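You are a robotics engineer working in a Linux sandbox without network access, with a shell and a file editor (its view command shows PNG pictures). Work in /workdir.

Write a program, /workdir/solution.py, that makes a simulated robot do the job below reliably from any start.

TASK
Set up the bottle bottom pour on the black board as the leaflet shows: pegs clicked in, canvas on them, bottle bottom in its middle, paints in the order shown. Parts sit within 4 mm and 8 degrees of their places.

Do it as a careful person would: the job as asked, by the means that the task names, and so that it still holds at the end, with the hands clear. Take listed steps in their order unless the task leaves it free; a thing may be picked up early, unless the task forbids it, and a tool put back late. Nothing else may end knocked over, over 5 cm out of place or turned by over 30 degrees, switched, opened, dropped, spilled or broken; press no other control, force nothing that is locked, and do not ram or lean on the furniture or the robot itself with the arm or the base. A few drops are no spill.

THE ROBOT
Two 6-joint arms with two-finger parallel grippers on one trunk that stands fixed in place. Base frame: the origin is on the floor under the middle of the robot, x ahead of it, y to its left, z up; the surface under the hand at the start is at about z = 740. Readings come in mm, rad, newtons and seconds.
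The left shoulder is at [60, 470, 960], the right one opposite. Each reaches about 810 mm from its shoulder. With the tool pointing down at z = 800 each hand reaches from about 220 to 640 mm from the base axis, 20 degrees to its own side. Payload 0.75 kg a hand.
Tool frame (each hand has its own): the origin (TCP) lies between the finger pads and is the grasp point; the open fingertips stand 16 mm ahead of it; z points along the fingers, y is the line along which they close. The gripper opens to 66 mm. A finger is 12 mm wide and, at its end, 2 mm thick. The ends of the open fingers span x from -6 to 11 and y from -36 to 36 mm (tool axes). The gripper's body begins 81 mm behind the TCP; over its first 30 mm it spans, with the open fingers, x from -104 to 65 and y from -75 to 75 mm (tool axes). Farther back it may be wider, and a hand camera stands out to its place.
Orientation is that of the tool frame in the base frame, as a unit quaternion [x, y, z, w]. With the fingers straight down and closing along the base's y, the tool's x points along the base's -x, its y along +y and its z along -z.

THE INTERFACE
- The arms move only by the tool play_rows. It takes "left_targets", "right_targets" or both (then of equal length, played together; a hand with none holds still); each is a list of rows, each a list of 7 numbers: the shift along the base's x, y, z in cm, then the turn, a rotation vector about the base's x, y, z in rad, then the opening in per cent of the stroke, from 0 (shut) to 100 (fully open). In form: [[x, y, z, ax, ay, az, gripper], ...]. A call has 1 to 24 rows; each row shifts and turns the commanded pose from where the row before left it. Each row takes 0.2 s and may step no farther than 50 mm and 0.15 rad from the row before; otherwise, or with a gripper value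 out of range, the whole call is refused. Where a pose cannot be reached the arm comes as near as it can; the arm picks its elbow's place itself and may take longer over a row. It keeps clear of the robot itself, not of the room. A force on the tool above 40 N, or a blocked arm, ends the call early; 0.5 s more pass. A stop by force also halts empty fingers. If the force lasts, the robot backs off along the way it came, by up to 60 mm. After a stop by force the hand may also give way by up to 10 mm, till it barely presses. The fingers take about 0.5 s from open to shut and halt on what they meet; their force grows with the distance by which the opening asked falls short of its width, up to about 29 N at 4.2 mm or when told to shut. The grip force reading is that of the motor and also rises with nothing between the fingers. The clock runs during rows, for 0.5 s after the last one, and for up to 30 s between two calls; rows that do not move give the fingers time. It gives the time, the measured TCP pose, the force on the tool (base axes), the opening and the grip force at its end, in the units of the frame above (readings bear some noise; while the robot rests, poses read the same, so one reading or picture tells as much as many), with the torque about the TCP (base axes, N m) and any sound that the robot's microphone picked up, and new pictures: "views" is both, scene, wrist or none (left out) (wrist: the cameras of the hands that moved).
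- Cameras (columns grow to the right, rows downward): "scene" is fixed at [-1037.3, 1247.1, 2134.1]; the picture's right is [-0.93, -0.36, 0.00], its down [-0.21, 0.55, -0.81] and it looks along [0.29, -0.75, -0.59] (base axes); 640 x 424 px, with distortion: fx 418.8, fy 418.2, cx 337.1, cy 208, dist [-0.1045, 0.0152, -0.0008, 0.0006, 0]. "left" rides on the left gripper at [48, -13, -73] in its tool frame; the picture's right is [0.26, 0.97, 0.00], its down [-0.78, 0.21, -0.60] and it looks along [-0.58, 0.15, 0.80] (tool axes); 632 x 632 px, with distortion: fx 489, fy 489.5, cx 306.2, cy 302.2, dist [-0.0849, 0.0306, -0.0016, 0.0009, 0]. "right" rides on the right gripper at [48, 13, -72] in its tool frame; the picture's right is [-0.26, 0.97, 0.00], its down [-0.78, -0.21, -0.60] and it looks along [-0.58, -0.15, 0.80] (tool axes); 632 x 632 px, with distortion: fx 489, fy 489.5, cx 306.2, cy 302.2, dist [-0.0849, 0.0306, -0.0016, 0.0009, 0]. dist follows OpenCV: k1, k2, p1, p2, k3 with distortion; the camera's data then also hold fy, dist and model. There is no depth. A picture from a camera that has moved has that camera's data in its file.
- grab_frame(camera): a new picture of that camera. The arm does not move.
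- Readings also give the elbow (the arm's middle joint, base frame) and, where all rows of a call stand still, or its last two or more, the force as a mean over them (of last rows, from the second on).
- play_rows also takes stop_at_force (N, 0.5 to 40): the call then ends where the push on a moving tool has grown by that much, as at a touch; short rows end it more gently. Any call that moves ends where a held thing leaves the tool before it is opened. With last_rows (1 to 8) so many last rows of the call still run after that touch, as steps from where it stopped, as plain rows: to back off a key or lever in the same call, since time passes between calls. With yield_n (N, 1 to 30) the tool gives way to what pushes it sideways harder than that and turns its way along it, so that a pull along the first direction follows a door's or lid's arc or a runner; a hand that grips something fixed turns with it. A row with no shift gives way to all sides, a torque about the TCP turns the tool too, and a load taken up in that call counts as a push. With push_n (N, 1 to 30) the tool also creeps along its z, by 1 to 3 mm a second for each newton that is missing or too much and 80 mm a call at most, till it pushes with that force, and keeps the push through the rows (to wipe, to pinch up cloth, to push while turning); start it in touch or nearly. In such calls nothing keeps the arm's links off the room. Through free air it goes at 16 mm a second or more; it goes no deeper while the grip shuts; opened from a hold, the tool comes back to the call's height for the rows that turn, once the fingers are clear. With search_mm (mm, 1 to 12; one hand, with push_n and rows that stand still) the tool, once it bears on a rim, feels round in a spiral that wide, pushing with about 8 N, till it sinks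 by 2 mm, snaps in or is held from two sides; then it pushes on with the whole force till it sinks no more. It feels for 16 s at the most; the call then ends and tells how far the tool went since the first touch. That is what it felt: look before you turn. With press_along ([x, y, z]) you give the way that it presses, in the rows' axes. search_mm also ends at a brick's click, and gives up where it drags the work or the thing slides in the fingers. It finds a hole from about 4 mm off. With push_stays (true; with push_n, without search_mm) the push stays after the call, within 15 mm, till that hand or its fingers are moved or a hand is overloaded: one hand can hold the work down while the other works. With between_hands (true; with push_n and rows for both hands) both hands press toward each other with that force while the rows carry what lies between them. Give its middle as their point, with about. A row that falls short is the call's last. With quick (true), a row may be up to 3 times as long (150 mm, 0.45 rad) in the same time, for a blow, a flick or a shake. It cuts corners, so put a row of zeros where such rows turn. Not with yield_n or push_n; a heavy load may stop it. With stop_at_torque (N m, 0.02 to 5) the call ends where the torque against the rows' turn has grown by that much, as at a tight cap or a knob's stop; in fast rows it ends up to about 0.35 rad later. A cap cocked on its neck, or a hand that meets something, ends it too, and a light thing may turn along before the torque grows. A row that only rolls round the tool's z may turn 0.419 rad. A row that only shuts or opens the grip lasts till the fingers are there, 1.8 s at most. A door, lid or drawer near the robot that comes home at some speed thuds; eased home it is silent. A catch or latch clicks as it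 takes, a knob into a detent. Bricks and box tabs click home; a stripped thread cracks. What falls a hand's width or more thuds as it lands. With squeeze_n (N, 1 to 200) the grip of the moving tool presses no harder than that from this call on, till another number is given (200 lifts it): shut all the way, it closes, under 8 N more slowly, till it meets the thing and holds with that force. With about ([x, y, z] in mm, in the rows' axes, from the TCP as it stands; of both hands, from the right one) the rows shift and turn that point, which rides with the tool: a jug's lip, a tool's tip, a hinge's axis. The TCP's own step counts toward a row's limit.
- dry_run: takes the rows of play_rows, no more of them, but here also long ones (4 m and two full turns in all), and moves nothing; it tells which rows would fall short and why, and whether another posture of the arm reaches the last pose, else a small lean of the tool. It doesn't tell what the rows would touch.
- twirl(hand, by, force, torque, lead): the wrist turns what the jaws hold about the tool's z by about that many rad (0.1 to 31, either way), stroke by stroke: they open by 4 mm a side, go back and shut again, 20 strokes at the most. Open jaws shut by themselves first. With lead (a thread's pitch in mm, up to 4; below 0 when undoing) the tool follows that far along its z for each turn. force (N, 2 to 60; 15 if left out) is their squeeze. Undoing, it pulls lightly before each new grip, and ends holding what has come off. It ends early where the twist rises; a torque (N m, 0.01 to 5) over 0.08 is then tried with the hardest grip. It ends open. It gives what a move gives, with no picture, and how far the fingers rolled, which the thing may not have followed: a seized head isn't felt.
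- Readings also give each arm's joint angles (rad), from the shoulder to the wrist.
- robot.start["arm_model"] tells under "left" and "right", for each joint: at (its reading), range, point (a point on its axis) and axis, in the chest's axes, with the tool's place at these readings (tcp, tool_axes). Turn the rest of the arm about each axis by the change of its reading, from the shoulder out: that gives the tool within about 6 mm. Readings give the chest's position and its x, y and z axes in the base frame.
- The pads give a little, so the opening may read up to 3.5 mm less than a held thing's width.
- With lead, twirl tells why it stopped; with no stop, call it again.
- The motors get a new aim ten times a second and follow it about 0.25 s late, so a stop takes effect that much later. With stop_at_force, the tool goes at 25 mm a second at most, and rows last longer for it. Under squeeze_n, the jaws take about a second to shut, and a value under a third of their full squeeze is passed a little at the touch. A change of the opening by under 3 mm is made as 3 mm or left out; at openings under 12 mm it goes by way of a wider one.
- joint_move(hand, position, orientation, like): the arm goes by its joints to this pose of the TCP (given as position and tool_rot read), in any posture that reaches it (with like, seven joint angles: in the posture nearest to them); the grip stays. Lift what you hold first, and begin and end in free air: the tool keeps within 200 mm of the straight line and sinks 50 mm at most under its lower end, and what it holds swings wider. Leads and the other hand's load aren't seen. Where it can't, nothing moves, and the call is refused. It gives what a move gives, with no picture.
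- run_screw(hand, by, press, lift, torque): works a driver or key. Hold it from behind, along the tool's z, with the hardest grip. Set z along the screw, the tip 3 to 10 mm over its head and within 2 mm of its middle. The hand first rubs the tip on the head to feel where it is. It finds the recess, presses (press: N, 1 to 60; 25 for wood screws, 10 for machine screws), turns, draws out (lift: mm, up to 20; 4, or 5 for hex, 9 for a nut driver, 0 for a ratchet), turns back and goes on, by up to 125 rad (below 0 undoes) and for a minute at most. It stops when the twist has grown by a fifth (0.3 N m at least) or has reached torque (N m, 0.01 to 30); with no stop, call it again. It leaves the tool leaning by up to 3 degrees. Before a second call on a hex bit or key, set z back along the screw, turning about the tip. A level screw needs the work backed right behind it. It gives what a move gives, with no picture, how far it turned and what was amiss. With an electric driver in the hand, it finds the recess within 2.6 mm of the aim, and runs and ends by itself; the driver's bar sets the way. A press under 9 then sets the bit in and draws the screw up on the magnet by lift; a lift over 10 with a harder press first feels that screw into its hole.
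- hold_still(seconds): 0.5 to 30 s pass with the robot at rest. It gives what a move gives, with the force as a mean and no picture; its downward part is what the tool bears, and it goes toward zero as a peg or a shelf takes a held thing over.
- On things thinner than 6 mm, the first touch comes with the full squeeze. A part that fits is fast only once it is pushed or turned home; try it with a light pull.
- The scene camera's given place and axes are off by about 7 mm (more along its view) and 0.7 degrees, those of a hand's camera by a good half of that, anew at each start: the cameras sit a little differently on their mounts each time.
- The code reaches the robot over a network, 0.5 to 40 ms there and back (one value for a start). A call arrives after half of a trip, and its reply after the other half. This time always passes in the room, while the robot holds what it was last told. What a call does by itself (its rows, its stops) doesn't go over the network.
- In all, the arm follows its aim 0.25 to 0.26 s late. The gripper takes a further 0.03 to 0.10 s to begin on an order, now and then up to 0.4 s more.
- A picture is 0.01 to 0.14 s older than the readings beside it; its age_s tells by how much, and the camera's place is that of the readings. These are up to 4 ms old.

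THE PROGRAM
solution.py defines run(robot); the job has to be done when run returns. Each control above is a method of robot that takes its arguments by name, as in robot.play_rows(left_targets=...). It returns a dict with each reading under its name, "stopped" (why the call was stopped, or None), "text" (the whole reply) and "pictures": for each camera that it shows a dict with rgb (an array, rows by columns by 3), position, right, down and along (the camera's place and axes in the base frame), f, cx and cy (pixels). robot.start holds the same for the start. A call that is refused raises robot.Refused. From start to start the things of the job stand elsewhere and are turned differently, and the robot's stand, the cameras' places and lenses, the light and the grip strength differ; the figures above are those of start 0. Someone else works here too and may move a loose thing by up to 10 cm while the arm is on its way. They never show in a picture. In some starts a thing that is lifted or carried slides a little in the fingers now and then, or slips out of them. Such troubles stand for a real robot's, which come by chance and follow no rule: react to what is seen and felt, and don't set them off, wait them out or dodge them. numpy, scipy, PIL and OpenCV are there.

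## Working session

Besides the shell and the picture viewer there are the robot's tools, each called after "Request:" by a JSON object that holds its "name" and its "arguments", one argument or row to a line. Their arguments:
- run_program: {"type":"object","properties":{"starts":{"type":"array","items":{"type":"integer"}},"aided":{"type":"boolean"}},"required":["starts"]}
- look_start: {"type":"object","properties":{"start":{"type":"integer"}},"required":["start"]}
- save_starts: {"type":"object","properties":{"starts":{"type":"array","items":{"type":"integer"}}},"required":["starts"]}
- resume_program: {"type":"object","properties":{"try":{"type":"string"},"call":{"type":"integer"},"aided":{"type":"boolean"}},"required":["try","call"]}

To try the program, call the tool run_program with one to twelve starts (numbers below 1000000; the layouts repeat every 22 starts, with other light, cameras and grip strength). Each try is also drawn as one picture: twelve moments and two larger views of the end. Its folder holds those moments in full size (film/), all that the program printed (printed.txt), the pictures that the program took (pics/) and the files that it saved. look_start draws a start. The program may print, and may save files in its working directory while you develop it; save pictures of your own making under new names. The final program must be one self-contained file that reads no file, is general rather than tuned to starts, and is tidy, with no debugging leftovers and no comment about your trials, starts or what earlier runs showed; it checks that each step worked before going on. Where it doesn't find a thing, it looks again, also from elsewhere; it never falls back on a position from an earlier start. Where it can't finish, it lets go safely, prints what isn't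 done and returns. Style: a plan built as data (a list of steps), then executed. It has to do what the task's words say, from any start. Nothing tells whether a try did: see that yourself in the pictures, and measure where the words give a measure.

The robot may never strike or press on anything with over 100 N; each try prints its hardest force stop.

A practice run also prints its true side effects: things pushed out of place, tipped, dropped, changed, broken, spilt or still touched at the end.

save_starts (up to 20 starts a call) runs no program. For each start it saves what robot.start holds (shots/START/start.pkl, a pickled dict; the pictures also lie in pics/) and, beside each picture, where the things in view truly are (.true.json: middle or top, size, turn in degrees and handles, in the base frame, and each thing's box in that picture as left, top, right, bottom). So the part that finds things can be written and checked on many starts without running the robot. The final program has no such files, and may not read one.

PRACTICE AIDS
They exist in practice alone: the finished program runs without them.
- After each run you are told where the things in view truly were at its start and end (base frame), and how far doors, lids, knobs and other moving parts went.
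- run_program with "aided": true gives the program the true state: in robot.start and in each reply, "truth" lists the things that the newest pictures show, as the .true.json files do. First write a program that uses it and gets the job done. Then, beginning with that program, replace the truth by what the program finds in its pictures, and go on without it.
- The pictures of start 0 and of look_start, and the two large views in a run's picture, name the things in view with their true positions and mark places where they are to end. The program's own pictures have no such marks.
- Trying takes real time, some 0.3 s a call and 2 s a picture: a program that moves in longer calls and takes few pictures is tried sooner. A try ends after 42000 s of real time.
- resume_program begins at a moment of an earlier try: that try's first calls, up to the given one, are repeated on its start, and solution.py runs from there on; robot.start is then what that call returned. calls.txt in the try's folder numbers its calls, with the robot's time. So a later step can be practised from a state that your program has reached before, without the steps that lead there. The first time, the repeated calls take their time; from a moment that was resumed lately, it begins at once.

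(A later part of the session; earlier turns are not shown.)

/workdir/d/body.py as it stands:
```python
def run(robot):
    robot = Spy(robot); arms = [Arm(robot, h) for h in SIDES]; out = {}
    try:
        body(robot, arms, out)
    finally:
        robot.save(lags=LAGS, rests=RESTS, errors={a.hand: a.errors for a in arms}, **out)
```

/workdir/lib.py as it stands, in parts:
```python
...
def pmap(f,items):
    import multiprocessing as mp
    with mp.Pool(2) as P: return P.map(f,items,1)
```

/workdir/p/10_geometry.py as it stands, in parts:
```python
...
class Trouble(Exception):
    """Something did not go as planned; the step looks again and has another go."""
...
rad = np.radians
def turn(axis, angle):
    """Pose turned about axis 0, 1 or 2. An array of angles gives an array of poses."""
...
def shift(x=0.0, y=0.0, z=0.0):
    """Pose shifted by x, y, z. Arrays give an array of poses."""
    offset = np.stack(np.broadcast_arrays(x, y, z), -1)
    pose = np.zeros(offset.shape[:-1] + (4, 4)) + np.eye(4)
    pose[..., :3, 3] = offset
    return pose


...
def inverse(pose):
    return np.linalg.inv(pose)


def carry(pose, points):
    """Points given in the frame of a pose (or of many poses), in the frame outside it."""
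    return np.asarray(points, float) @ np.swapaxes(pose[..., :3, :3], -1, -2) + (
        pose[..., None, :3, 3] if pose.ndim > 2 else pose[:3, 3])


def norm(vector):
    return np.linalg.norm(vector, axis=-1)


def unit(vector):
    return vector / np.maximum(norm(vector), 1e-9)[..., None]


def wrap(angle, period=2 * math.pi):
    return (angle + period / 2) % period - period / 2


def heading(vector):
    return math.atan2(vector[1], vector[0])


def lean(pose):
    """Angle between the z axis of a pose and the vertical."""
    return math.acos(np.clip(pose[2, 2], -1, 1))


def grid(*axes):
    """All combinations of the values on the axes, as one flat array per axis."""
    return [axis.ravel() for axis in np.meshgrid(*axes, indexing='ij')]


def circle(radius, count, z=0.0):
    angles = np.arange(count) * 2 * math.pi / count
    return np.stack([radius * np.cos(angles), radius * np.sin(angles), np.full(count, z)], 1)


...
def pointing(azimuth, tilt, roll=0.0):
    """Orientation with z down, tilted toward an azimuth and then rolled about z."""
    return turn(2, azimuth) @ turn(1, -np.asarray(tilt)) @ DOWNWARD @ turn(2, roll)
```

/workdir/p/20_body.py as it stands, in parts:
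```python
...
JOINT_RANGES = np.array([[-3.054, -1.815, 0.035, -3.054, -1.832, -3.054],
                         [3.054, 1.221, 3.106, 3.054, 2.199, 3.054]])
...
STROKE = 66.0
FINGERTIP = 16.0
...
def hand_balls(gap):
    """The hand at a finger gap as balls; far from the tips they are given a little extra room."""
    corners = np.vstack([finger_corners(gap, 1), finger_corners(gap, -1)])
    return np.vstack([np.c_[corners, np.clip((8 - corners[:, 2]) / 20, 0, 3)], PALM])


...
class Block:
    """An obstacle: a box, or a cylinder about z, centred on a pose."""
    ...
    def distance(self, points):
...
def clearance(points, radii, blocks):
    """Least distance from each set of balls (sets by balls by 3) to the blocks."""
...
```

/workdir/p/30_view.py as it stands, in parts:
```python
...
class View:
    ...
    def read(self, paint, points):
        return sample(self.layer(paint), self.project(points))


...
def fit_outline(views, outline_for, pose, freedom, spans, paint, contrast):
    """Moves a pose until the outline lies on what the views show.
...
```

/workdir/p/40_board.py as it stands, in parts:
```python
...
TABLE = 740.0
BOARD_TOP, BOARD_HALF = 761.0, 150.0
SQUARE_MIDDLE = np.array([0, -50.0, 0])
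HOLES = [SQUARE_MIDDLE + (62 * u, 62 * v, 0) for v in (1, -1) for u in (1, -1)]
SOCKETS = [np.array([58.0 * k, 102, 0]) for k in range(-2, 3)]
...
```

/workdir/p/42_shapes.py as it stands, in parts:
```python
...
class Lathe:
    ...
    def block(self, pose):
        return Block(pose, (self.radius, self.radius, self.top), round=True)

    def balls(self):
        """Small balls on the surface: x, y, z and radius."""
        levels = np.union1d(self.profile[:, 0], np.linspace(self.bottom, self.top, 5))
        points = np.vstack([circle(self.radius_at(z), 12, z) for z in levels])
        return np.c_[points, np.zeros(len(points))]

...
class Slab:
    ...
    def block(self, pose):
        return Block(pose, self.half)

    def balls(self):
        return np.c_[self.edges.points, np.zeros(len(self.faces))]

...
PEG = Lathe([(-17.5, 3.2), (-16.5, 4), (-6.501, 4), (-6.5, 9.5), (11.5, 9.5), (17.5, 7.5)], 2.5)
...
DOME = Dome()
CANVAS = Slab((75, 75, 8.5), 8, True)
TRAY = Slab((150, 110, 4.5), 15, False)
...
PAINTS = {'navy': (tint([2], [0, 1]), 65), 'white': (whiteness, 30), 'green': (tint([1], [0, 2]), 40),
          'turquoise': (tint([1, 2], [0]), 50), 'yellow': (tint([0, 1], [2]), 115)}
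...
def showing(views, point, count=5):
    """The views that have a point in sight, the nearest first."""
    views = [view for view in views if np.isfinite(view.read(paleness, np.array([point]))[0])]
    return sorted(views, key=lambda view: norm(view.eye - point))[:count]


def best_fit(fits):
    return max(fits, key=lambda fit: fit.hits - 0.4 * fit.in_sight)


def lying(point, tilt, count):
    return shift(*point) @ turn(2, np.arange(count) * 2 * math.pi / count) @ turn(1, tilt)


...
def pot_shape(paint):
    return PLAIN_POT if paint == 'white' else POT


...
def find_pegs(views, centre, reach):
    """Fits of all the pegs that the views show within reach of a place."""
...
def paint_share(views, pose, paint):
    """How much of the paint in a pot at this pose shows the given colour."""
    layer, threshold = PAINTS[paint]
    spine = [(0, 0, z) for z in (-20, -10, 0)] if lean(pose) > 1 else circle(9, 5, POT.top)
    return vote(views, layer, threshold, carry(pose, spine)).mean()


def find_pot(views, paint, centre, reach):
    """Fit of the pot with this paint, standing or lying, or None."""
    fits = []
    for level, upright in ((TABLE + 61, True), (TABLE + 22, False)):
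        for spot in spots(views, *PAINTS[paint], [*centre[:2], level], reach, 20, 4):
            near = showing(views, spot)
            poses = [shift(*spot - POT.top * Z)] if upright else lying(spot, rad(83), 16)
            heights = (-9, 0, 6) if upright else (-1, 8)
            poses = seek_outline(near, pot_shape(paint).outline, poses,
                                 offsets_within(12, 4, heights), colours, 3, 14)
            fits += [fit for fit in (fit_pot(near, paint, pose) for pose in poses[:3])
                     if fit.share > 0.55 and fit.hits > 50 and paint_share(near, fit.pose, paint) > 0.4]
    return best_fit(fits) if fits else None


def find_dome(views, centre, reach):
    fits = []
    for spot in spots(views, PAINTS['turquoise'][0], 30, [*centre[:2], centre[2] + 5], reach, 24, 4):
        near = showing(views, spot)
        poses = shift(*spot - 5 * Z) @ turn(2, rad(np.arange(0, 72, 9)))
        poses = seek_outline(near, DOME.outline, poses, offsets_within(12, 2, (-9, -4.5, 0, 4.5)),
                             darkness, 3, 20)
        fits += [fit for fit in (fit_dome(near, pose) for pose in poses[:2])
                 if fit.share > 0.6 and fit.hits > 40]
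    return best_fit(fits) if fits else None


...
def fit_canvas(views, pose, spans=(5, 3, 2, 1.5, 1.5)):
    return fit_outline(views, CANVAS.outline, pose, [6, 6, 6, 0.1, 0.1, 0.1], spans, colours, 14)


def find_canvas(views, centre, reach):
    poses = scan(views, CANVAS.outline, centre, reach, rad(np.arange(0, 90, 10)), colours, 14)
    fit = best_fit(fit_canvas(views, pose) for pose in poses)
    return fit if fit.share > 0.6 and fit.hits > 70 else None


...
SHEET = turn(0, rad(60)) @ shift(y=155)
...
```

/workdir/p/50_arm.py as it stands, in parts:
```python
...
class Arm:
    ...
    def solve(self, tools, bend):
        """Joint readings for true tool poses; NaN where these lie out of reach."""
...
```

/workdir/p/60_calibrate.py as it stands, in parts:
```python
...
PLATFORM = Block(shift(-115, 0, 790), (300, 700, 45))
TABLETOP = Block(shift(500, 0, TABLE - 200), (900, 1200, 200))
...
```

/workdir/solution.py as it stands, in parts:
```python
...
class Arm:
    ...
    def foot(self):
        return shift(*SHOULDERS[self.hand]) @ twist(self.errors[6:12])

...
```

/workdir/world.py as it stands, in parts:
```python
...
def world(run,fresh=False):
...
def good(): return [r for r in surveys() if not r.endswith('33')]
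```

```bash
cd /workdir; cat p/70_parts.py; for f in d/log.py d/body.py d/survey.py d/bigcal.py; do echo "#### $f"; cat $f; done
```

```text
# ------------------------------------------------------------------------------ the parts

PAD_X = 2.5


def grasps_along_axis(tilts, heights, bites, azimuths=(0,)):
    """Tool poses in a part's frame: the point bite mm behind the fingertips lies on its axis."""
    tilt, height, bite, azimuth, roll = grid(rad(tilts), heights, bites, rad(azimuths), (0, math.pi))
    grasps = shift(z=height) @ pointing(azimuth, tilt, roll) @ shift(-PAD_X, 0, bite - FINGERTIP)
    return grasps, abs(height - heights[0]) / 10 + abs(bite - bites[0]) / 3


class Part:
    """A thing to be set in place: its shape, its last known pose and how it can be held."""
    symmetry = 0
    lying_tilt = None

    def __init__(self, name):
        self.name, self.pose, self.placed = name, None, False

    def tidied(self, pose):
        """A round part's pose, spun about its axis so that its y axis is level."""
        if self.symmetry:
            return pose
        return shift(*pose[:3, 3]) @ turn(2, heading(pose[:, 2])) @ turn(1, lean(pose))

    def spins(self, pose):
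        """Turns about its own axis that leave the part looking the same, and their costs."""
        count = self.symmetry or 30
        if self.symmetry or abs(pose[2, 2]) > 0.9:
            return np.arange(count) * 2 * math.pi / count, np.zeros(count)
        spins = rad(np.arange(-40, 41, 10))
        return spins, 3 * abs(spins)


class Peg(Part):
    shape, width, squeeze, lying_tilt = PEG, 19.0, 200, rad(90)
    grasps, costs = grasps_along_axis([0, 15, 30, 34, 38, 42, 46, 50, 54, 58, 65, 75, 90, 105, 120,
                                       130, 140, 150, 165, 180], [6, 10], [6, 3.5])

    def fit(self, views, pose, freedom, spans):
        return fit_outline(views, PEG.outline, pose, freedom, spans, redness, 25)

    def find(self, views, centre, reach):
        return find_pegs(views, centre, reach)


class Pot(Part):
    width, squeeze, lying_tilt = 47.0, 12, rad(83)

    def __init__(self, paint):
        super().__init__(f'{paint} paint')
        self.paint, self.shape = paint, pot_shape(paint)
        over_lid, over_costs = grasps_along_axis([0, 10, 20, 30], [20], [14])
        by_body, body_costs = grasps_along_axis([34, 38, 42, 46, 50, 54, 58, 65, 75, 90, 105, 120,
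                                                 130, 140, 150], [4, 8], [12])
        self.grasps, self.costs = np.vstack([over_lid, by_body]), np.r_[over_costs, body_costs + 0.3]

    def fit(self, views, pose, freedom, spans):
        return fit_outline(views, self.shape.outline, pose, freedom, spans, colours, 14)

    def find(self, views, centre, reach):
        return [fit for fit in [find_pot(views, self.paint, centre, reach)] if fit]


class BottleBottom(Part):
    shape, width, squeeze, symmetry = DOME, 57.0, 5, 5
    grasps, costs = grasps_along_axis([0, 10, 20, 30, 40], [-5, -3], [4.5], range(0, 72, 12))

    def fit(self, views, pose, freedom, spans):
        return fit_outline(views, DOME.outline, pose, freedom, spans, darkness, 25)

    def find(self, views, centre, reach):
        return [fit for fit in [find_dome(views, centre, reach)] if fit]


class Canvas(Part):
    """It is taken by its faces at an edge, the hand pitched just enough to clear the table."""
    shape, width, squeeze, symmetry = CANVAS, 17.0, 200, 4

    def __init__(self, name):
        super().__init__(name)
        pitch, aside, roll = grid(rad(np.arange(14, 40, 2)), [0, -24, 24, -32, 32],
                                  [-math.pi / 2, math.pi / 2])
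        self.grasps = shift(-CANVAS.half[0] + 8, aside) @ pointing(0, math.pi / 2 - pitch, roll)
        self.costs = 10 * pitch + abs(aside) / 30

    def fit(self, views, pose, freedom, spans):
        return fit_outline(views, CANVAS.outline, pose, freedom, spans, colours, 14)

    def find(self, views, centre, reach):
        return [fit for fit in [find_canvas(views, centre, reach)] if fit]


# ------------------------------------------------------------------------------ the scene

class Scene:
    """What is known of the table: the boards, the leaflet and the parts."""

    def __init__(self, board):
        self.board, self.trays, self.fixtures = board, [], []
        self.pegs = [Peg(f'peg {k + 1}') for k in range(len(HOLES))]
        self.canvas, self.dome = Canvas('canvas'), BottleBottom('bottle bottom')
        self.pots = {paint: Pot(paint) for paint in PAINTS}
        self.parts = [*self.pegs, self.canvas, self.dome, *self.pots.values()]

    def add_leaflet(self, leaflet):
        self.fixtures.append(Block(leaflet @ SHEET @ shift(z=-60), (213, 153, 62)))

    def add_stand(self):
        """The canvas lies on a cross on its tray, which has a rack at its other end."""
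        tray = min(self.trays, key=lambda pose: norm(pose[:3, 3] - self.canvas.pose[:3, 3]))
        side = np.sign(carry(inverse(tray), self.canvas.pose[:3, 3])[0])
        self.fixtures += [Block(tray @ shift(-113 * side, 0, 6), (13.5, 85, 10.5)),
                          Block(tray @ shift(50 * side, 0, 15), (81, 10, 19)),
                          Block(tray @ shift(50 * side, 0, 15), (10, 81, 19))]

    def grounds(self):
        thickness = BOARD_TOP - TABLE
        return [TABLETOP, Block(self.board @ shift(z=-thickness), (BOARD_HALF, BOARD_HALF, thickness)),
                *map(TRAY.block, self.trays)]

    def things(self, without=None):
        return [PLATFORM, *self.fixtures] + [part.shape.block(part.pose) for part in self.parts
                                             if part is not without and part.pose is not None]

    def blocks(self, without=None):
        return self.grounds() + self.things(without)

    def rested(self, part, pose):
        """A measured pose, set down on the ground where it lies within a hair of it."""
        pose = part.tidied(pose)
        gap = clearance(carry(pose, part.shape.balls()[:, :3])[None], 0, self.grounds())[0]
        return shift(z=-gap) @ pose if abs(gap) < 3.5 else pose

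    def resting_places(self, part):
        """Poses on free, flat ground at which a part can be put down for a new grip."""
        spots = np.stack(grid(np.arange(350, 640, 45.0), np.arange(-400, 401, 45.0), [900]), 1)
        rims = spots[:, None] + circle(part.shape.radius + 17, 12)
        heights = np.max([np.where(block.distance(rims * [1, 1, 0] + block.pose[2, 3] * Z) < 0,
                                   block.pose[2, 3] + block.half[2], 0) for block in self.grounds()], 0)
        spots[:, 2] = heights[:, 0]
        pits = carry(self.board, SOCKETS + HOLES)
        pit_radii = np.array([22] * len(SOCKETS) + [5] * len(HOLES))
        free = ((np.ptp(heights, axis=1) < 1)
                & (clearance(spots[:, None] + 25 * Z, 0, self.things(part)) > part.shape.radius + 14)
                & (norm(spots[:, None] - pits) > pit_radii + part.shape.radius + 8).all(1))
        return spots[free]


# ------------------------------------------------------------------------------ planning holds

HOVER = 45.0
SIDE_ROOM = 4.0


@dataclass
class Hold:
    """How an arm holds a part at some pose, and the way by which the hand comes and goes."""
    arm: Arm
    grasp: int
    pose: np.ndarray
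    tool: np.ndarray
    way: np.ndarray
    hover: np.ndarray
    cost: float


def awkwardness(q):
    """Cost of postures near a stretched elbow, a straight wrist or an end stop."""
    to_stop = np.minimum(q - JOINT_RANGES[0], JOINT_RANGES[1] - q).min(-1)
    return (12 * np.clip(0.95 - q[..., 2], 0, 1) ** 2 + 25 * np.clip(0.55 - abs(q[..., 4]), 0, 1) ** 2
            + 4 * np.clip(0.25 - to_stop, 0, 1) + 0.1 * abs(q[..., 3]))


def holds_at(scene, arm, part, pose, grasps, from_above=False):
    """For each of the grasps that the arm can make on a part at this pose, the best hold."""
    spins, spin_costs = part.spins(pose)
    spin, grasp = grid(np.arange(len(spins)), np.arange(len(grasps)))
    poses = pose @ turn(2, spins[spin])
    tools = poses @ grasps[grasp]
    downward = np.flatnonzero(tools[:, 2, 2] < -0.2)
    hand = hand_balls(min(part.width + 2 * SIDE_ROOM, STROKE) + 9 * (part is scene.canvas))
    grounds, things, best = scene.grounds(), scene.things(part), {}
    backward = -tools[downward, :3, 2]
    ways = [0 * backward + Z, backward, unit(backward * [1, 1, 0] + 0.15 * Z)]
    ways = ways[2:] if part is scene.canvas else ways[:1] if from_above else ways
    for way, bend in itertools.product(ways, (1, -1)):
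        q = np.array([arm.solve(shift(*(way * away).T) @ tools[downward], bend)
                      for away in (0, HOVER / 3, HOVER)])
        fine = np.flatnonzero(abs(np.diff(q, axis=0)).max((0, 2)) < 0.6)
        fine = fine[arm.room(q[0, fine], grounds, hand) > 0.7]
        room = np.min([np.minimum(arm.room(step[fine], things, hand),
                                  arm.room(step[fine], grounds, hand) + 10 * (k == 0))
                       for k, step in enumerate(q)], 0)
        if way is not ways[0] or not from_above:
            start = np.vstack([part.shape.balls()[::2, :3]])
            for away in (HOVER / 3, HOVER):
                body = carry(pose, start) + away * way[fine, None]
                room = np.minimum(room, clearance(body, 0, things + grounds) + 3)
        costs = (awkwardness(q[:, fine]).max(0) + spin_costs[spin[downward[fine]]]
                 + 0.25 * np.clip(10 - room, 0, None) + 0.5 * (1 - way[fine, 2])
                 + 0.6 * (1 + tools[downward[fine], 2, 2]))
        for k, cost in zip(fine[room > 1.5], costs[room > 1.5]):
            index = downward[k]
            if grasp[index] not in best or cost < best[grasp[index]].cost:
                best[grasp[index]] = Hold(arm, grasp[index], poses[index], tools[index], way[k],
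                                          q[-1, k], cost)
    return best


def cheapest_move(part, sources, targets):
    """Of holds by arm and grasp at two poses, the pair that costs least: cost, first, second."""
    pairs = [(hold.cost + targets[arm][grasp].cost + part.costs[grasp], hold, targets[arm][grasp])
             for arm in sources for grasp, hold in sources[arm].items() if grasp in targets[arm]]
    return min(pairs, key=lambda pair: pair[0], default=(math.inf, None, None))
#### d/log.py
# ---- development only: log of all calls
import pickle, time as _time
np.set_printoptions(precision=2, suppress=True, linewidth=170)
class Spy:
    def __init__(s, robot):
        s._r = robot; s.start = robot.start; s.Refused = robot.Refused; s.log = []; s.truth = {}; s.views = []; s.tag = ''
    def __getattr__(s, name):
        f = getattr(s._r, name)
        def call(**k):
            t = _time.time(); r = f(**k)
            s.log.append((name, k, {a: b for a, b in r.items() if a != 'pictures'}, _time.time() - t, s.tag))
            return r
        return call
    def save(s, **extra):
        pickle.dump(dict(log=s.log, views=s.views, start={a: b for a, b in s.start.items() if a != 'pictures'}, **extra), open('log.pkl', 'wb'))
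def _photograph(arm):
    r = arm.robot.grab_frame(camera=arm.hand); picture = r['pictures'][arm.hand]
    arm.robot.views.append(dict(hand=arm.hand, q=arm.q.copy(), gap=arm.gap, errors=arm.errors.copy(), tag=arm.robot.tag, call=len(arm.robot.log), truth=r.get('truth'),
                                meta={a: b for a, b in picture.items() if a != 'rgb'}))
    return View(picture, arm.tool, arm.mount, arm.gap)
Arm.photograph = _photograph
_swing = Arm.swing
LAGS = []
def _swing2(arm, q):
    q0 = arm.q.copy(); _swing(arm, q); LAGS.append((arm.hand, q0, q.copy(), arm.aim.copy(), arm.q.copy()))
Arm.swing = _swing2
_travel = Arm.travel
RESTS = []
def _travel2(arm, goal, blocks):
    _travel(arm, goal, blocks); RESTS.append(LAGS[-1] + (arm.q.copy(),))
Arm.travel = _travel2
#### d/body.py
def run(robot):
    robot = Spy(robot); arms = [Arm(robot, h) for h in SIDES]; out = {}
    try:
        body(robot, arms, out)
    finally:
        robot.save(lags=LAGS, rests=RESTS, errors={a.hand: a.errors for a in arms}, **out)
#### d/survey.py
def run(robot):
    robot = Spy(robot); arms = [Arm(robot, h) for h in SIDES]; out = {}
    try:
        body(robot, arms, out)
    finally:
        robot.save(lags=LAGS, rests=RESTS, errors={a.hand: a.errors for a in arms}, **out)
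def park(arm):
    s = SIDES[arm.hand]
    arm.travel(arm.solve(shift(330, 470 * s, 1010) @ pointing(0, 0.3), 1), UNKNOWN)
def body(robot, arms, out):
    for a in arms: park(a)
    board = None; S = []; robot.tag = 'cal'
    for a in arms:
        if board is None:
            a.travel(a.easiest(a.viewpoints(AHEAD, [430], [a.azimuth_of(AHEAD)], rad([15])), UNKNOWN), UNKNOWN)
            v = a.photograph(); t = _time.time(); f = board_as_seen(v, shift(*AHEAD), math.pi)
            S.append(sighting(a, v, f)); board = shift(*f.pose[:2, 3], BOARD_TOP) @ turn(2, heading(f.pose[:, 0]))
        o = []
        for q in varied_postures(a, board[:3, 3], 12, UNKNOWN):
            a.travel(q, UNKNOWN); v = a.photograph(); f = board_as_seen(v, board, rad(10))
            o.append(f and f.hits)
            if f: S.append(sighting(a, v, f))
            if f and len(o) in (2, 5): board, m = calibrate(arms, S, board)
        t = _time.time(); board, m = calibrate(arms, S, board); print('miss', (m * 1e3).max().round(2), (m * 1e3).mean().round(2))
        park(a)
    out['board'] = board
    for a in arms:
        s = SIDES[a.hand]; robot.tag = 'survey'
        for x, y, tilt, az in ((370, 200, 8, 0), (370, 430, 8, 0), (620, 430, 22, 0), (620, 200, 22, 0), (480, 320, 40, 0), (480, 320, 40, -80 * s), (480, 320, 40, 70 * s)):
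            tgt = np.array([x, y * s - (40 if s < 0 else 0), 750])
            q = a.easiest(a.viewpoints(tgt, [370, 400], rad([az - 10, az + 10]), rad([tilt])), UNKNOWN)
            if q is None: print('none', x, y, tilt, az); continue
            a.travel(q, UNKNOWN); a.photograph()
        robot.tag = 'leaflet'
        tgt = np.array([760, 0, 850])
        a.travel(a.easiest(a.viewpoints(tgt, [480], rad([-15 * s]), rad([60])), UNKNOWN), UNKNOWN); a.photograph()
        park(a)
#### d/bigcal.py
def park(arm):
    s = SIDES[arm.hand]
    arm.travel(arm.solve(shift(330, 470 * s, 1010) @ pointing(0, 0.3), 1), UNKNOWN)
def body(robot, arms, out):
    for a in arms: park(a)
    board = None; S = []; robot.tag = 'cal'
    for a in arms:
        if board is None:
            a.travel(a.easiest(a.viewpoints(AHEAD, [430], [a.azimuth_of(AHEAD)], rad([15])), UNKNOWN), UNKNOWN)
            v = a.photograph(); f = board_as_seen(v, shift(*AHEAD), math.pi)
            S.append(sighting(a, v, f)); board = shift(*f.pose[:2, 3], BOARD_TOP) @ turn(2, heading(f.pose[:, 0]))
        o = []
        for q in varied_postures(a, board[:3, 3], 44, UNKNOWN):
            try: a.travel(q, UNKNOWN)
            except Trouble as e: print(str(e)[:200]); continue
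            v = a.photograph(); f = board_as_seen(v, board, rad(10))
            o.append(f and f.hits)
            if f: S.append(sighting(a, v, f))
            if f and len(o) in (2, 5): board, m = calibrate(arms, S, board)
        board, m = calibrate(arms, S, board); print('miss', (m * 1e3).max().round(2), (m * 1e3).mean().round(2))
        park(a)
    out['board'] = board
```

```bash
cd /workdir; cat lib.py world.py t3.py; cat tab2.py; ls runs; ls shots | head -30
```

```text
import glob,pickle,sys,json,os,time
for _f in sorted(glob.glob('/workdir/p/*.py')): exec(compile(open(_f).read(),_f,'exec'))
np.set_printoptions(precision=2, suppress=True, linewidth=200)
def runs(n): return sorted(glob.glob(f'/workdir/runs/{n}'))
def load(run):
    run=run if run.startswith('/') else '/workdir/runs/'+run
    L=pickle.load(open(run+'/log.pkl','rb')); L['dir']=run
    F=sorted((f for f in glob.glob(run+'/pics/*.png') if not os.path.basename(f).startswith('000_')),key=lambda f:int(os.path.basename(f).split('_')[0]))
    for v,f in zip(L['views'],F): v['file']=f
    if os.path.exists(run+'/recal.pkl'): L.update(pickle.load(open(run+'/recal.pkl','rb')))
    return L
def fake_arm(hand,errors):
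    a=Arm.__new__(Arm); a.hand=hand; a.foot=shift(*SHOULDERS[hand]); a.errors=errors; a.load=np.zeros((0,4)); a.opening=66.; return a
def view_of(L,v,final=True):
    a=fake_arm(v['hand'],L['errors'][v['hand']] if final else v['errors'])
    f=v['file']
    w=View(dict(v['meta'],rgb=cv2.imread(f)[...,::-1]),a.tool_at(v['q']),a.mount,v['gap']); w.hand=v['hand']; w.file=f; return w
def views_of(L,tag,hand=None): return [view_of(L,v) for v in L['views'] if v['tag']==tag and hand in (None,v['hand'])]
def tile(ims,cols,scale=1,out='v/a.png'):
    ims=[cv2.resize(np.ascontiguousarray(i),None,fx=scale,fy=scale,interpolation=cv2.INTER_AREA if scale<1 else cv2.INTER_CUBIC) if scale!=1 else i for i in ims]
    h=max(i.shape[0] for i in ims); w=max(i.shape[1] for i in ims); o=np.zeros((-(-len(ims)//cols)*h,cols*w,3),np.uint8)
    for k,i in enumerate(ims):
        i=np.nan_to_num(i).clip(0,255).astype(np.uint8); i=i if i.ndim==3 else np.dstack([i]*3)
        o[k//cols*h:k//cols*h+i.shape[0],k%cols*w:k%cols*w+i.shape[1]]=i
    cv2.imwrite('/workdir/'+out,o[...,::-1])
def dots(im,px,col=(0,255,0),r=1):
    for u in px:
        if np.isfinite(u).all() and abs(u).max()<5000: cv2.circle(im,tuple(np.round(u*8).astype(int)),r*4,col,-1,cv2.LINE_AA,3)
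    return im
def colour(rgb): return rgb
def truths(L):
    T={}
    for t in list(L['start'].get('truth') or [])+[t for v in L['views'] for t in (v['truth'] or [])]:
        k=(t['name'],)+tuple(t['centre'])
        if not any(o[0]==k[0] and norm(np.subtract(o[1:],k[1:]))<8 for o in T): T[k]=t
    B=[t for t in T.values() if 'black' in t['name']][0]
    A=L['board']@inverse(shift(B['centre'][0],B['centre'][1],761)@turn(2,rad(B['yaw'])))
    return [dict(t,at=carry(A,t['centre']),yw=rad(t['yaw'])+heading(A[:,0])) for t in T.values()]
def plane(view,pose,w,h,res,gridstep=None):
    x,y=np.meshgrid(np.arange(-w,w,res),np.arange(h,-h,-res)); im=np.nan_to_num(view.read(colour,carry(pose,np.stack([x,y,0*x],-1)))).clip(0,255).astype(np.uint8)
    return gridded(im,w,h,res,gridstep) if gridstep else im
def gridded(im,w,h,res,g):
    im=np.ascontiguousarray(np.nan_to_num(im).clip(0,255).astype(np.uint8))
    for a in np.arange(-(w//g)*g,w,g):
        for b in np.arange(-(h//g)*g,h,g): cv2.circle(im,(round((a+w)/res),round((h-b)/res)),2 if a%(5*g)==0 and b%(5*g)==0 else 1,(255,0,255) if a==0 or b==0 else (0,200,0),-1)
    return im
def surveys(): return [r for r in runs('01[012]_*') if not r.endswith('start40')]
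def tpose(t): return shift(*t['at'])@turn(2,t['yw'])@turn(1,rad(t['tilt']))
def pmap(f,items):
    import multiprocessing as mp
    with mp.Pool(2) as P: return P.map(f,items,1)
from lib import *
def world(run,fresh=False):
    L=load(run); arms=[fake_arm(h,L['errors'][h]) for h in SIDES]; S=Scene(L['board']); T=truths(L); V=views_of(L,'survey'); f=run+'/world.pkl'
    if fresh or not os.path.exists(f):
        W=dict(trays=find_trays(V),pegs=[x.pose for x in find_pegs(V,[480,0],700)],dome=find_dome(V,[480,0,761],700).pose)
        t=[t for t in T if t['name']=='small blank canvas'][0]; W['canvas']=find_canvas(showing(V,t['at'],7),t['at'],100).pose
        for p in PAINTS:
            x=find_pot(V,p,[480,0],700); t=[t for t in T if t['name'].startswith(p)][0]; W[p]=x.pose if x else tpose(t)
            if not x or norm(x.pose[:3,3]-t['at'])>9: print('miss',run,p)
        pickle.dump(W,open(f,'wb'))
    W=pickle.load(open(f,'rb')); S.trays=W['trays']; t=[t for t in T if 'leaflet' in t['name']][0]; S.add_leaflet(shift(*t['at'][:2],740)@turn(2,t['yw'])@shift(0,-97,0))
    for p,P in zip(S.parts,W['pegs']+[W['canvas'],W['dome']]+[W[p] for p in PAINTS]): p.pose=S.rested(p,P)
    S.add_stand(); return S,arms
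def good(): return [r for r in surveys() if not r.endswith('33')]
from world import *
def one(run):
    S,arms=world(run); o=run[-2:]+' '; t0=time.time()
    goals=[S.board@shift(*h)@shift(z=6.5) for h in HOLES]+[S.board@shift(*SQUARE_MIDDLE)@shift(z=32.5),S.board@shift(*SQUARE_MIDDLE)@shift(z=53.5)]+[S.board@shift(*s)@shift(z=13) for s in SOCKETS]
    order=S.pegs+[S.canvas,S.dome]+[S.pots[p] for p in('navy','white','turquoise','green','yellow')]
    for p,g in zip(order,goals):
        A={a:holds_at(S,a,p,p.pose,p.grasps) for a in arms}; B={a:holds_at(S,a,p,g,p.grasps,True) for a in arms}
        c,h,k=cheapest_move(p,A,B); n=lambda H:min([h.cost for a in H for h in H[a].values()],default=99)
        o+='|%s %s'%(p.name[0],'%.0f'%c+('@%d'%(np.degrees(lean(h.tool))-90) if p is S.canvas else '') if h else '-(%.0f,%.0f)'%(n(A),n(B))); p.pose=g
    return o+' %.0fs'%(time.time()-t0)
for o in pmap(one,good()): print(o)
import json
for s in range(22):
    seen={}
    for c in ('scene','left','right'):
        for t in json.load(open(f'shots/{s}/pics/000_{c}.true.json'))['things']: seen[(t['name'],tuple(t['centre']))]=t
    o=[]
    for k,t in sorted(seen.items()):
        n={'black pouring board':'BB','canvas board':'CB','paint pot board':'PB','pouring leaflet':'LF','red peg':'peg','small blank canvas':'CV','small bottle bottom':'DM'}.get(t['name'],t['name'][:2])
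        if n=='CB': continue
        c=t['centre']; o.append('%s %d,%d'%(n,c[0],c[1])+(' y%d'%t['yaw'] if n in('BB','PB','LF','CV') or t['tilt']>5 else '')+(' T%d'%t['tilt'] if t['tilt']>5 and not(n=='peg' and t['tilt']==90) else ''))
    print(s,'|'.join(o))
002_start1
004_start0
005_start0
006_start0
006_start12
006_start16
007_start0
008_start12
009_start0
010_start0
011_start23
011_start24
011_start25
011_start26
011_start27
011_start28
011_start29
011_start30
011_start31
011_start32
011_start33
012_start34
012_start35
012_start36
012_start37
012_start38
012_start39
012_start40
012_start41
012_start42
012_start43
013_start33
013_start34
013_start43
014_start34
014_start43
0
1
10
11
12
13
14
15
16
17
18
19
2
20
21
3
4
5
6
7
8
9
```

View /workdir/start0/pics/000_scene.png

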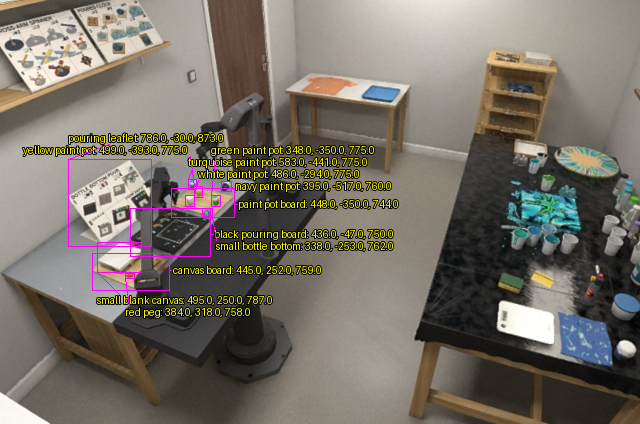

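View /workdir/v/a.png

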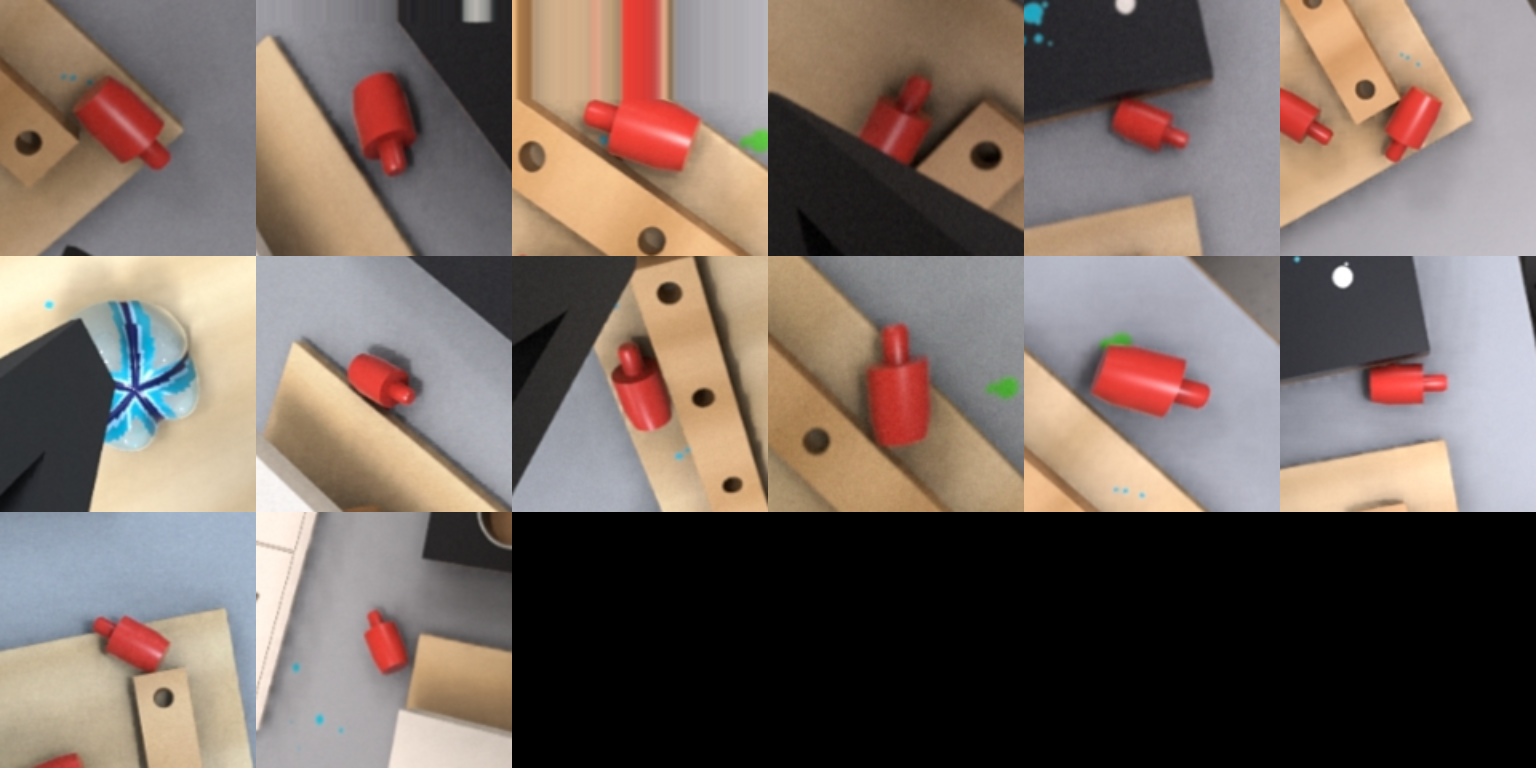

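```bash
cd /workdir; cat > p/70_parts.py <<'EOF'
# ------------------------------------------------------------------------------ the parts

PAD_X = 2.5


@dataclass(eq=False)
class Grips:
    """Tool poses in a part's frame at which the fingers, opened so far, shut on the same width.

    Grips of the same kind leave the part lying alike in the hand.
    """
    width: float
    opening: float
    tools: np.ndarray
    costs: np.ndarray
    kinds: np.ndarray = None
    upright_only: bool = False


def grips_across(width, opening, tilts, heights, bites, azimuths=(0,), cost=0.0, upright_only=False):
    """Grips across a round part: the point bite mm behind the fingertips lies on its axis."""
    tilt, height, bite, azimuth, roll = grid(rad(tilts), heights, bites, rad(azimuths), (0, math.pi))
    tools = shift(z=height) @ pointing(azimuth, tilt, roll) @ shift(-PAD_X, 0, bite - FINGERTIP)
    costs = cost + abs(height - heights[0]) / 10 + abs(bite - bites[0]) / 3
    return Grips(width, opening, tools, costs, upright_only=upright_only)


def grips_by_ends(length, opening, bites, cost):
    bite, roll = grid(bites, (-math.pi / 2, math.pi / 2))
    tools = pointing(0, math.pi / 2, roll) @ shift(-PAD_X, 0, bite - FINGERTIP)
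    return Grips(length, opening, tools, cost + abs(bite - bites[0]) / 3)


def grips_by_edge():
    """Grips on the faces of the canvas, the hand pitched just enough to clear what lies below."""
    pitch, aside, roll = grid(rad(np.arange(14, 42, 2)), [0, -24, 24, -36, 36], [-1, 1])
    tools = shift(8 - CANVAS.half[0], aside) @ pointing(0, math.pi / 2 - pitch, roll * math.pi / 2)
    return Grips(17, 36, tools, 4 * pitch + abs(aside) / 40, kinds=aside + roll)


class Part:
    """A thing to be set in place: its shape, its last known pose and how it can be held."""
    symmetry = 0
    attitudes = [(0, 0.0)]

    def __init__(self, name):
        self.name, self.pose = name, None

    def tidied(self, pose):
        """A round part's pose, spun about its axis so that its y axis is level."""
        if self.symmetry:
            return pose
        return shift(*pose[:3, 3]) @ turn(2, heading(pose[:, 2])) @ turn(1, lean(pose))

    def spins(self, pose):
        """Turns about its own axis that leave the part looking the same, and their costs."""
        count = self.symmetry or 30
        if self.symmetry or abs(pose[2, 2]) > 0.9:
            return np.arange(count) * 2 * math.pi / count, np.zeros(count)
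        spins = rad(np.arange(-50, 51, 10))
        return spins, 3 * abs(spins)

    def miss(self, goal):
        """How far the part lies from a pose, and by what angle it is turned from it."""
        error = inverse(goal) @ self.pose
        spin = wrap(heading(error[:, 0]), 2 * math.pi / self.symmetry) if self.symmetry else 0
        return norm(error[:3, 3]), math.hypot(lean(error), spin)

    def fit(self, views, pose, freedom, spans):
        return fit_outline(views, self.shape.outline, pose, freedom, spans, self.layer, self.contrast)


class Peg(Part):
    shape, layer, contrast, squeeze = PEG, staticmethod(redness), 25, 200
    attitudes = [(rad(90), 0.0)]
    grips = [grips_across(19, 27, [0, 15, 30, 34, 38, 42, 46, 50, 54, 58, 65, 75, 90, 105, 120, 130,
                                   140, 150, 165, 180], [6, 10], [6, 3.5]),
             grips_by_ends(35, 43, [6, 3.5], 1.0)]

    def find(self, views, centre, reach):
        return find_pegs(views, centre, reach)


class Pot(Part):
    layer, contrast, squeeze = staticmethod(colours), 14, 12
    attitudes = [(0, 0.0), (rad(83), 2.0)]
    grips = [grips_across(47, 56, [0, 10, 20, 30], [22], [12], upright_only=True),
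             grips_across(47, 53, [38, 46, 54, 58, 62, 66, 70], [22], [7], cost=0.5, upright_only=True),
             grips_across(42, 55, [34, 38, 42, 46, 50, 54, 58, 65, 75, 90, 105, 120, 130, 140, 150],
                          [4, 8], [12], cost=0.3)]

    def __init__(self, paint):
        super().__init__(f'{paint} paint')
        self.paint, self.shape = paint, pot_shape(paint)

    def find(self, views, centre, reach):
        return find_pots(views, self.paint, centre, reach)


class BottleBottom(Part):
    shape, layer, contrast, squeeze, symmetry = DOME, staticmethod(darkness), 25, 5, 5
    grips = [grips_across(57, STROKE, [0, 10, 20, 30, 40], [-5, -3], [4.5], range(0, 72, 12))]

    def find(self, views, centre, reach):
        return find_domes(views, centre, reach)


class Canvas(Part):
    shape, layer, contrast, squeeze, symmetry = CANVAS, staticmethod(colours), 14, 200, 4
    attitudes = []
    grips = [grips_by_edge()]

    def find(self, views, centre, reach):
        return find_canvases(views, centre, reach)


# ------------------------------------------------------------------------------ the scene

class Scene:
    """What is known of the table: the boards, the leaflet and the parts."""

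    def __init__(self, board):
        self.board, self.trays, self.fixtures = board, [], []
        self.pegs = [Peg(f'peg {k + 1}') for k in range(len(HOLES))]
        self.canvas, self.dome = Canvas('canvas'), BottleBottom('bottle bottom')
        self.pots = {paint: Pot(paint) for paint in PAINTS}
        self.parts = [*self.pegs, self.canvas, self.dome, *self.pots.values()]

    def add_leaflet(self, leaflet):
        self.fixtures.append(Block(leaflet @ SHEET @ shift(z=-60), (213, 153, 62)))

    def add_stand(self):
        """The canvas lies on a cross on its tray, which has a rack at its other end."""
        tray = min(self.trays, key=lambda pose: norm(pose[:3, 3] - self.canvas.pose[:3, 3]))
        side = np.sign(carry(inverse(tray), self.canvas.pose[:3, 3])[0])
        self.fixtures += [Block(tray @ shift(-113 * side, 0, 6), (13.5, 85, 10.5)),
                          Block(tray @ shift(50 * side, 0, 15), (81, 10, 19)),
                          Block(tray @ shift(50 * side, 0, 15), (10, 81, 19))]

    def grounds(self):
        thickness = BOARD_TOP - TABLE
        return [TABLETOP, Block(self.board @ shift(z=-thickness), (BOARD_HALF, BOARD_HALF, thickness)),
                *map(TRAY.block, self.trays)]

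    def others(self, part):
        return [other for other in self.parts if other is not part and other.pose is not None]

    def things(self, without=None):
        return [PLATFORM, *self.fixtures] + [part.shape.block(part.pose) for part in self.others(without)]

    def blocks(self, without=None):
        return self.grounds() + self.things(without)

    def rested(self, part, pose):
        """A measured pose, set down on the ground where it lies within a hair of it."""
        gap = clearance(carry(pose, part.shape.balls()[:, :3])[None], 0, self.grounds())[0]
        return shift(z=-gap) @ pose if abs(gap) < 3.5 else pose

    def free_spots(self, part):
        """Points on flat ground with room around them for a part."""
        radius = part.shape.radius
        spots = np.stack(grid(np.arange(280, 640, 12.0), np.arange(-420, 421, 12.0), [900]), 1)
        rims = spots[:, None] + circle(part.shape.top + 2, 12)
        heights = np.max([np.where(block.distance(rims * [1, 1, 0] + block.pose[2, 3] * Z) < 0,
                                   block.pose[2, 3] + block.half[2], 0) for block in self.grounds()], 0)
        spots[:, 2] = heights[:, 0]
        pits = carry(self.board, SOCKETS + HOLES)
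        pit_radii = np.array([22] * len(SOCKETS) + [5] * len(HOLES))
        column = spots[:, None] + np.outer([10, 25, 40], Z)
        return spots[(np.ptp(heights, axis=1) < 1) & (clearance(column, 0, self.things(part)) > radius + 12)
                     & (norm(spots[:, None] - pits) > pit_radii + part.shape.top + 4).all(1)]


# ------------------------------------------------------------------------------ planning holds

HOVER = 45.0


@dataclass
class Hold:
    """How an arm holds a part at some pose, and the way by which the hand comes and goes."""
    arm: Arm
    grips: Grips
    pose: np.ndarray
    tool: np.ndarray
    way: np.ndarray
    hover: np.ndarray
    cost: float


def awkwardness(q):
    """Cost of postures near a stretched elbow, a straight wrist or an end stop."""
    to_stop = np.minimum(q - JOINT_RANGES[0], JOINT_RANGES[1] - q).min(-1)
    return (12 * np.clip(0.95 - q[..., 2], 0, 1) ** 2 + 25 * np.clip(0.55 - abs(q[..., 4]), 0, 1) ** 2
            + 4 * np.clip(0.25 - to_stop, 0, 1) + 0.1 * abs(q[..., 3]))


def holds_with(scene, arm, part, pose, grips, setting_down):
    """The best hold of each kind that an arm can take with these grips on a part at this pose."""
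    spins, spin_costs = part.spins(pose)
    spin, grip = grid(np.arange(len(spins)), np.arange(len(grips.tools)))
    poses = pose @ turn(2, spins[spin])
    tools = poses @ grips.tools[grip]
    downward = tools[:, 2, 2] < -0.2
    spin, grip, poses, tools = spin[downward], grip[downward], poses[downward], tools[downward]
    backward = -tools[:, :3, 2]
    ways = [0 * backward + Z, backward, unit(backward * [1, 1, 0] + 0.15 * Z)]
    ways = ways[2:] if part is scene.canvas else ways[:1] if setting_down else ways
    hand, body = hand_balls(grips.opening), carry(pose, part.shape.balls()[::2, :3])
    grounds, things, best = scene.grounds(), scene.things(part), {}
    for way, bend in itertools.product(ways, (1, -1)):
        q = np.array([arm.solve(shift(*(way * away).T) @ tools, bend) for away in (0, HOVER / 3, HOVER)])
        fine = np.flatnonzero(abs(np.diff(q, axis=0)).max((0, 2), initial=0) < 0.6)
        fine = fine[arm.room(q[0, fine], grounds, hand) > 0.7]
        rooms = [np.minimum(arm.room(step[fine], things, hand),
                            arm.room(step[fine], grounds, hand) + 10 * (k == 0)) for k, step in enumerate(q)]
        if not setting_down and part is not scene.canvas:
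            rooms += [clearance(body + away * way[fine, None], 0, things + grounds) + 3
                      for away in (HOVER / 3, HOVER)]
        room = np.min(rooms, 0)
        costs = (awkwardness(q[:, fine]).max(0) + spin_costs[spin[fine]] + grips.costs[grip[fine]] / 2
                 + 0.25 * np.clip(10 - room, 0, None) + 0.5 * (1 - way[fine, 2])
                 + 0.6 * (1 + tools[fine, 2, 2]))
        for k, cost in zip(fine[room > 1.2], costs[room > 1.2]):
            kind = (arm, grips, grip[k] if grips.kinds is None else grips.kinds[grip[k]])
            if kind not in best or cost < best[kind].cost:
                best[kind] = Hold(arm, grips, poses[k], tools[k], way[k], q[-1, k], cost)
    return best


def holds_at(scene, arms, part, pose, setting_down=False):
    """The holds of all kinds that the arms can take on a part at this pose."""
    return {kind: hold for arm in arms for grips in part.grips
            if not grips.upright_only or lean(pose) < 0.3
            for kind, hold in holds_with(scene, arm, part, pose, grips, setting_down).items()}


def cheapest_pair(firsts, seconds):
    """Of two sets of holds, the pair of one kind that costs least: cost, first and second."""
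    pairs = [(hold.cost + seconds[kind].cost, hold, seconds[kind])
             for kind, hold in firsts.items() if kind in seconds]
    return min(pairs, key=lambda pair: pair[0], default=(math.inf, None, None))


def stopovers(scene, part, arms):
    """Poses at which a part can rest within easy reach of these arms, with what they cost."""
    spots = scene.free_spots(part)
    strain = np.max([abs(norm(spots[:, :2] - arm.foot[:2, 3]) - 440) for arm in arms], 0)
    strain -= np.minimum(clearance(spots[:, None] + 25 * Z, 0, scene.things(part)), 90)
    while len(spots):
        spot = spots[strain.argmin()]
        for tilt, cost in part.attitudes:
            for pose in lying(np.zeros(3), tilt, 12 if tilt else 1):
                lowest = carry(pose, part.shape.balls()[:, :3])[:, 2].min()
                yield shift(*spot - lowest * Z) @ pose, cost
        apart = norm(spots - spot) > 40
        spots, strain = spots[apart], strain[apart]


def plan_move(scene, arms, part, goal):
    """The next move of a part, to its goal or to a stop on the way: the holds at its two ends."""
    sources = holds_at(scene, arms, part, part.tidied(part.pose))
    targets = holds_at(scene, arms, part, goal, setting_down=True)
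    if not sources or not targets:
        raise Trouble(f'no hand can {"set down" if sources else "take"} the {part.name}')
    least, *best = cheapest_pair(sources, targets)
    ends = [min(holds.values(), key=lambda hold: hold.cost) for holds in (sources, targets)]
    bound = ends[0].cost + ends[1].cost + 4
    arms = [arm for arm in arms if arm in (ends[0].arm, ends[1].arm)]
    for count, (pose, cost) in enumerate(stopovers(scene, part, arms)):
        if least < bound + count / 20 or count > 150:
            break
        between = holds_at(scene, arms, part, pose, setting_down=True)
        there, *pair = cheapest_pair(sources, between)
        total = there + min(cheapest_pair(between, targets)[0], 30) + cost + 1
        if total < least:
            least, best = total, pair
    if best[0] is None:
        raise Trouble(f'there is no way to bring the {part.name} to its place')
    return best
EOF
python - <<'EOF'
import re
s=open('/workdir/p/42_shapes.py').read()
s=s.replace('''def find_pot(views, paint, centre, reach):
    """Fit of the pot with this paint, standing or lying, or None."""''','''def find_pots(views, paint, centre, reach):
    """Fits that may be the pot with this paint, standing or lying."""''')
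s=s.replace('''paint_share(near, fit.pose, paint) > 0.4]
    return best_fit(fits) if fits else None''','''paint_share(near, fit.pose, paint) > 0.4]
    return fits''')
s=s.replace('def find_dome(','def find_domes(').replace('''                 if fit.share > 0.6 and fit.hits > 40]
    return best_fit(fits) if fits else None''','''                 if fit.share > 0.6 and fit.hits > 40]
    return fits''')
s=s.replace('def find_canvas(','def find_canvases(').replace('''    fit = best_fit(fit_canvas(views, pose) for pose in poses)
    return fit if fit.share > 0.6 and fit.hits > 70 else None''','''    fits = [fit_canvas(views, pose) for pose in poses]
    return [fit for fit in fits if fit.share > 0.6 and fit.hits > 70]''')
open('/workdir/p/42_shapes.py','w').write(s)
s=open('/workdir/world.py').read()
s=s.replace("dome=find_dome(V,[480,0,761],700).pose","dome=best_fit(find_domes(V,[480,0,761],700)).pose").replace("find_canvas(showing(V,t['at'],7),t['at'],100).pose","best_fit(find_canvases(showing(V,t['at'],7),t['at'],100)).pose")
s=s.replace("x=find_pot(V,p,[480,0],700);","x=[f for f in find_pots(V,p,[480,0],700) if norm(f.pose[:3,3]-W['dome'][:3,3])>35]; x=x and best_fit(x);")
open('/workdir/world.py','w').write(s)
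EOF
rm runs/011_start29/world.pkl
cat > t3.py <<'EOF'
from world import *
def one(run):
    S,arms=world(run); o=run[-2:]+' '; t0=time.time()
    goals=[S.board@shift(*h)@shift(z=6.5) for h in HOLES]+[S.board@shift(*SQUARE_MIDDLE)@shift(z=32.5),S.board@shift(*SQUARE_MIDDLE)@shift(z=53.5)]+[S.board@shift(*s)@shift(z=13) for s in SOCKETS]
    order=S.pegs+[S.canvas,S.dome]+[S.pots[p] for p in('navy','white','turquoise','green','yellow')]
    for p,g in zip(order,goals):
        o+='|'+p.name[0]
        for k in range(4):
            try: a,b=plan_move(S,arms,p,g)
            except Trouble as e: o+=' '+str(e)[:16]; break
            o+=' %s%d:%.0f,%.0f'%(a.arm.hand[0].upper(),p.grips.index(a.grips),a.cost,b.cost); p.pose=b.pose
            if norm(b.pose[:3,3]-g[:3,3])<1: break
        p.pose=g
    return o+' %.0fs'%(time.time()-t0)
for o in pmap(one,good()): print(o)
EOF
time python t3.py
```

```text
multiprocessing.pool.RemoteTraceback: 
"""
Traceback (most recent call last):
  File "/workdir/t3.py", line 9, in one
    try: a,b=plan_move(S,arms,p,g)
             ~~~~~~~~~^^^^^^^^^^^^
  File "/workdir/p/70_parts.py", line 270, in plan_move
    for count, (pose, cost) in enumerate(stopovers(scene, part, arms)):
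                               ~~~~~~~~~^^^^^^^^^^^^^^^^^^^^^^^^^^^^^^
  File "/workdir/p/70_parts.py", line 247, in stopovers
    spots = scene.free_spots(part)
  File "/workdir/p/70_parts.py", line 161, in free_spots
    radius = part.shape.radius
             ^^^^^^^^^^^^^^^^^
AttributeError: 'Slab' object has no attribute 'radius'
"""

The above exception was the direct cause of the following exception:

Traceback (most recent call last):
  File "/workdir/t3.py", line 15, in <module>
    for o in pmap(one,good()): print(o)
             ~~~~^^^^^^^^^^^^
  File "/workdir/lib.py", line 51, in pmap
    with mp.Pool(2) as P: return P.map(f,items,1)
                                 ~~~~~^^^^^^^^^^^
AttributeError: 'Slab' object has no attribute 'radius'

real	1m53.671s
user	3m28.322s
sys	0m15.679s
```

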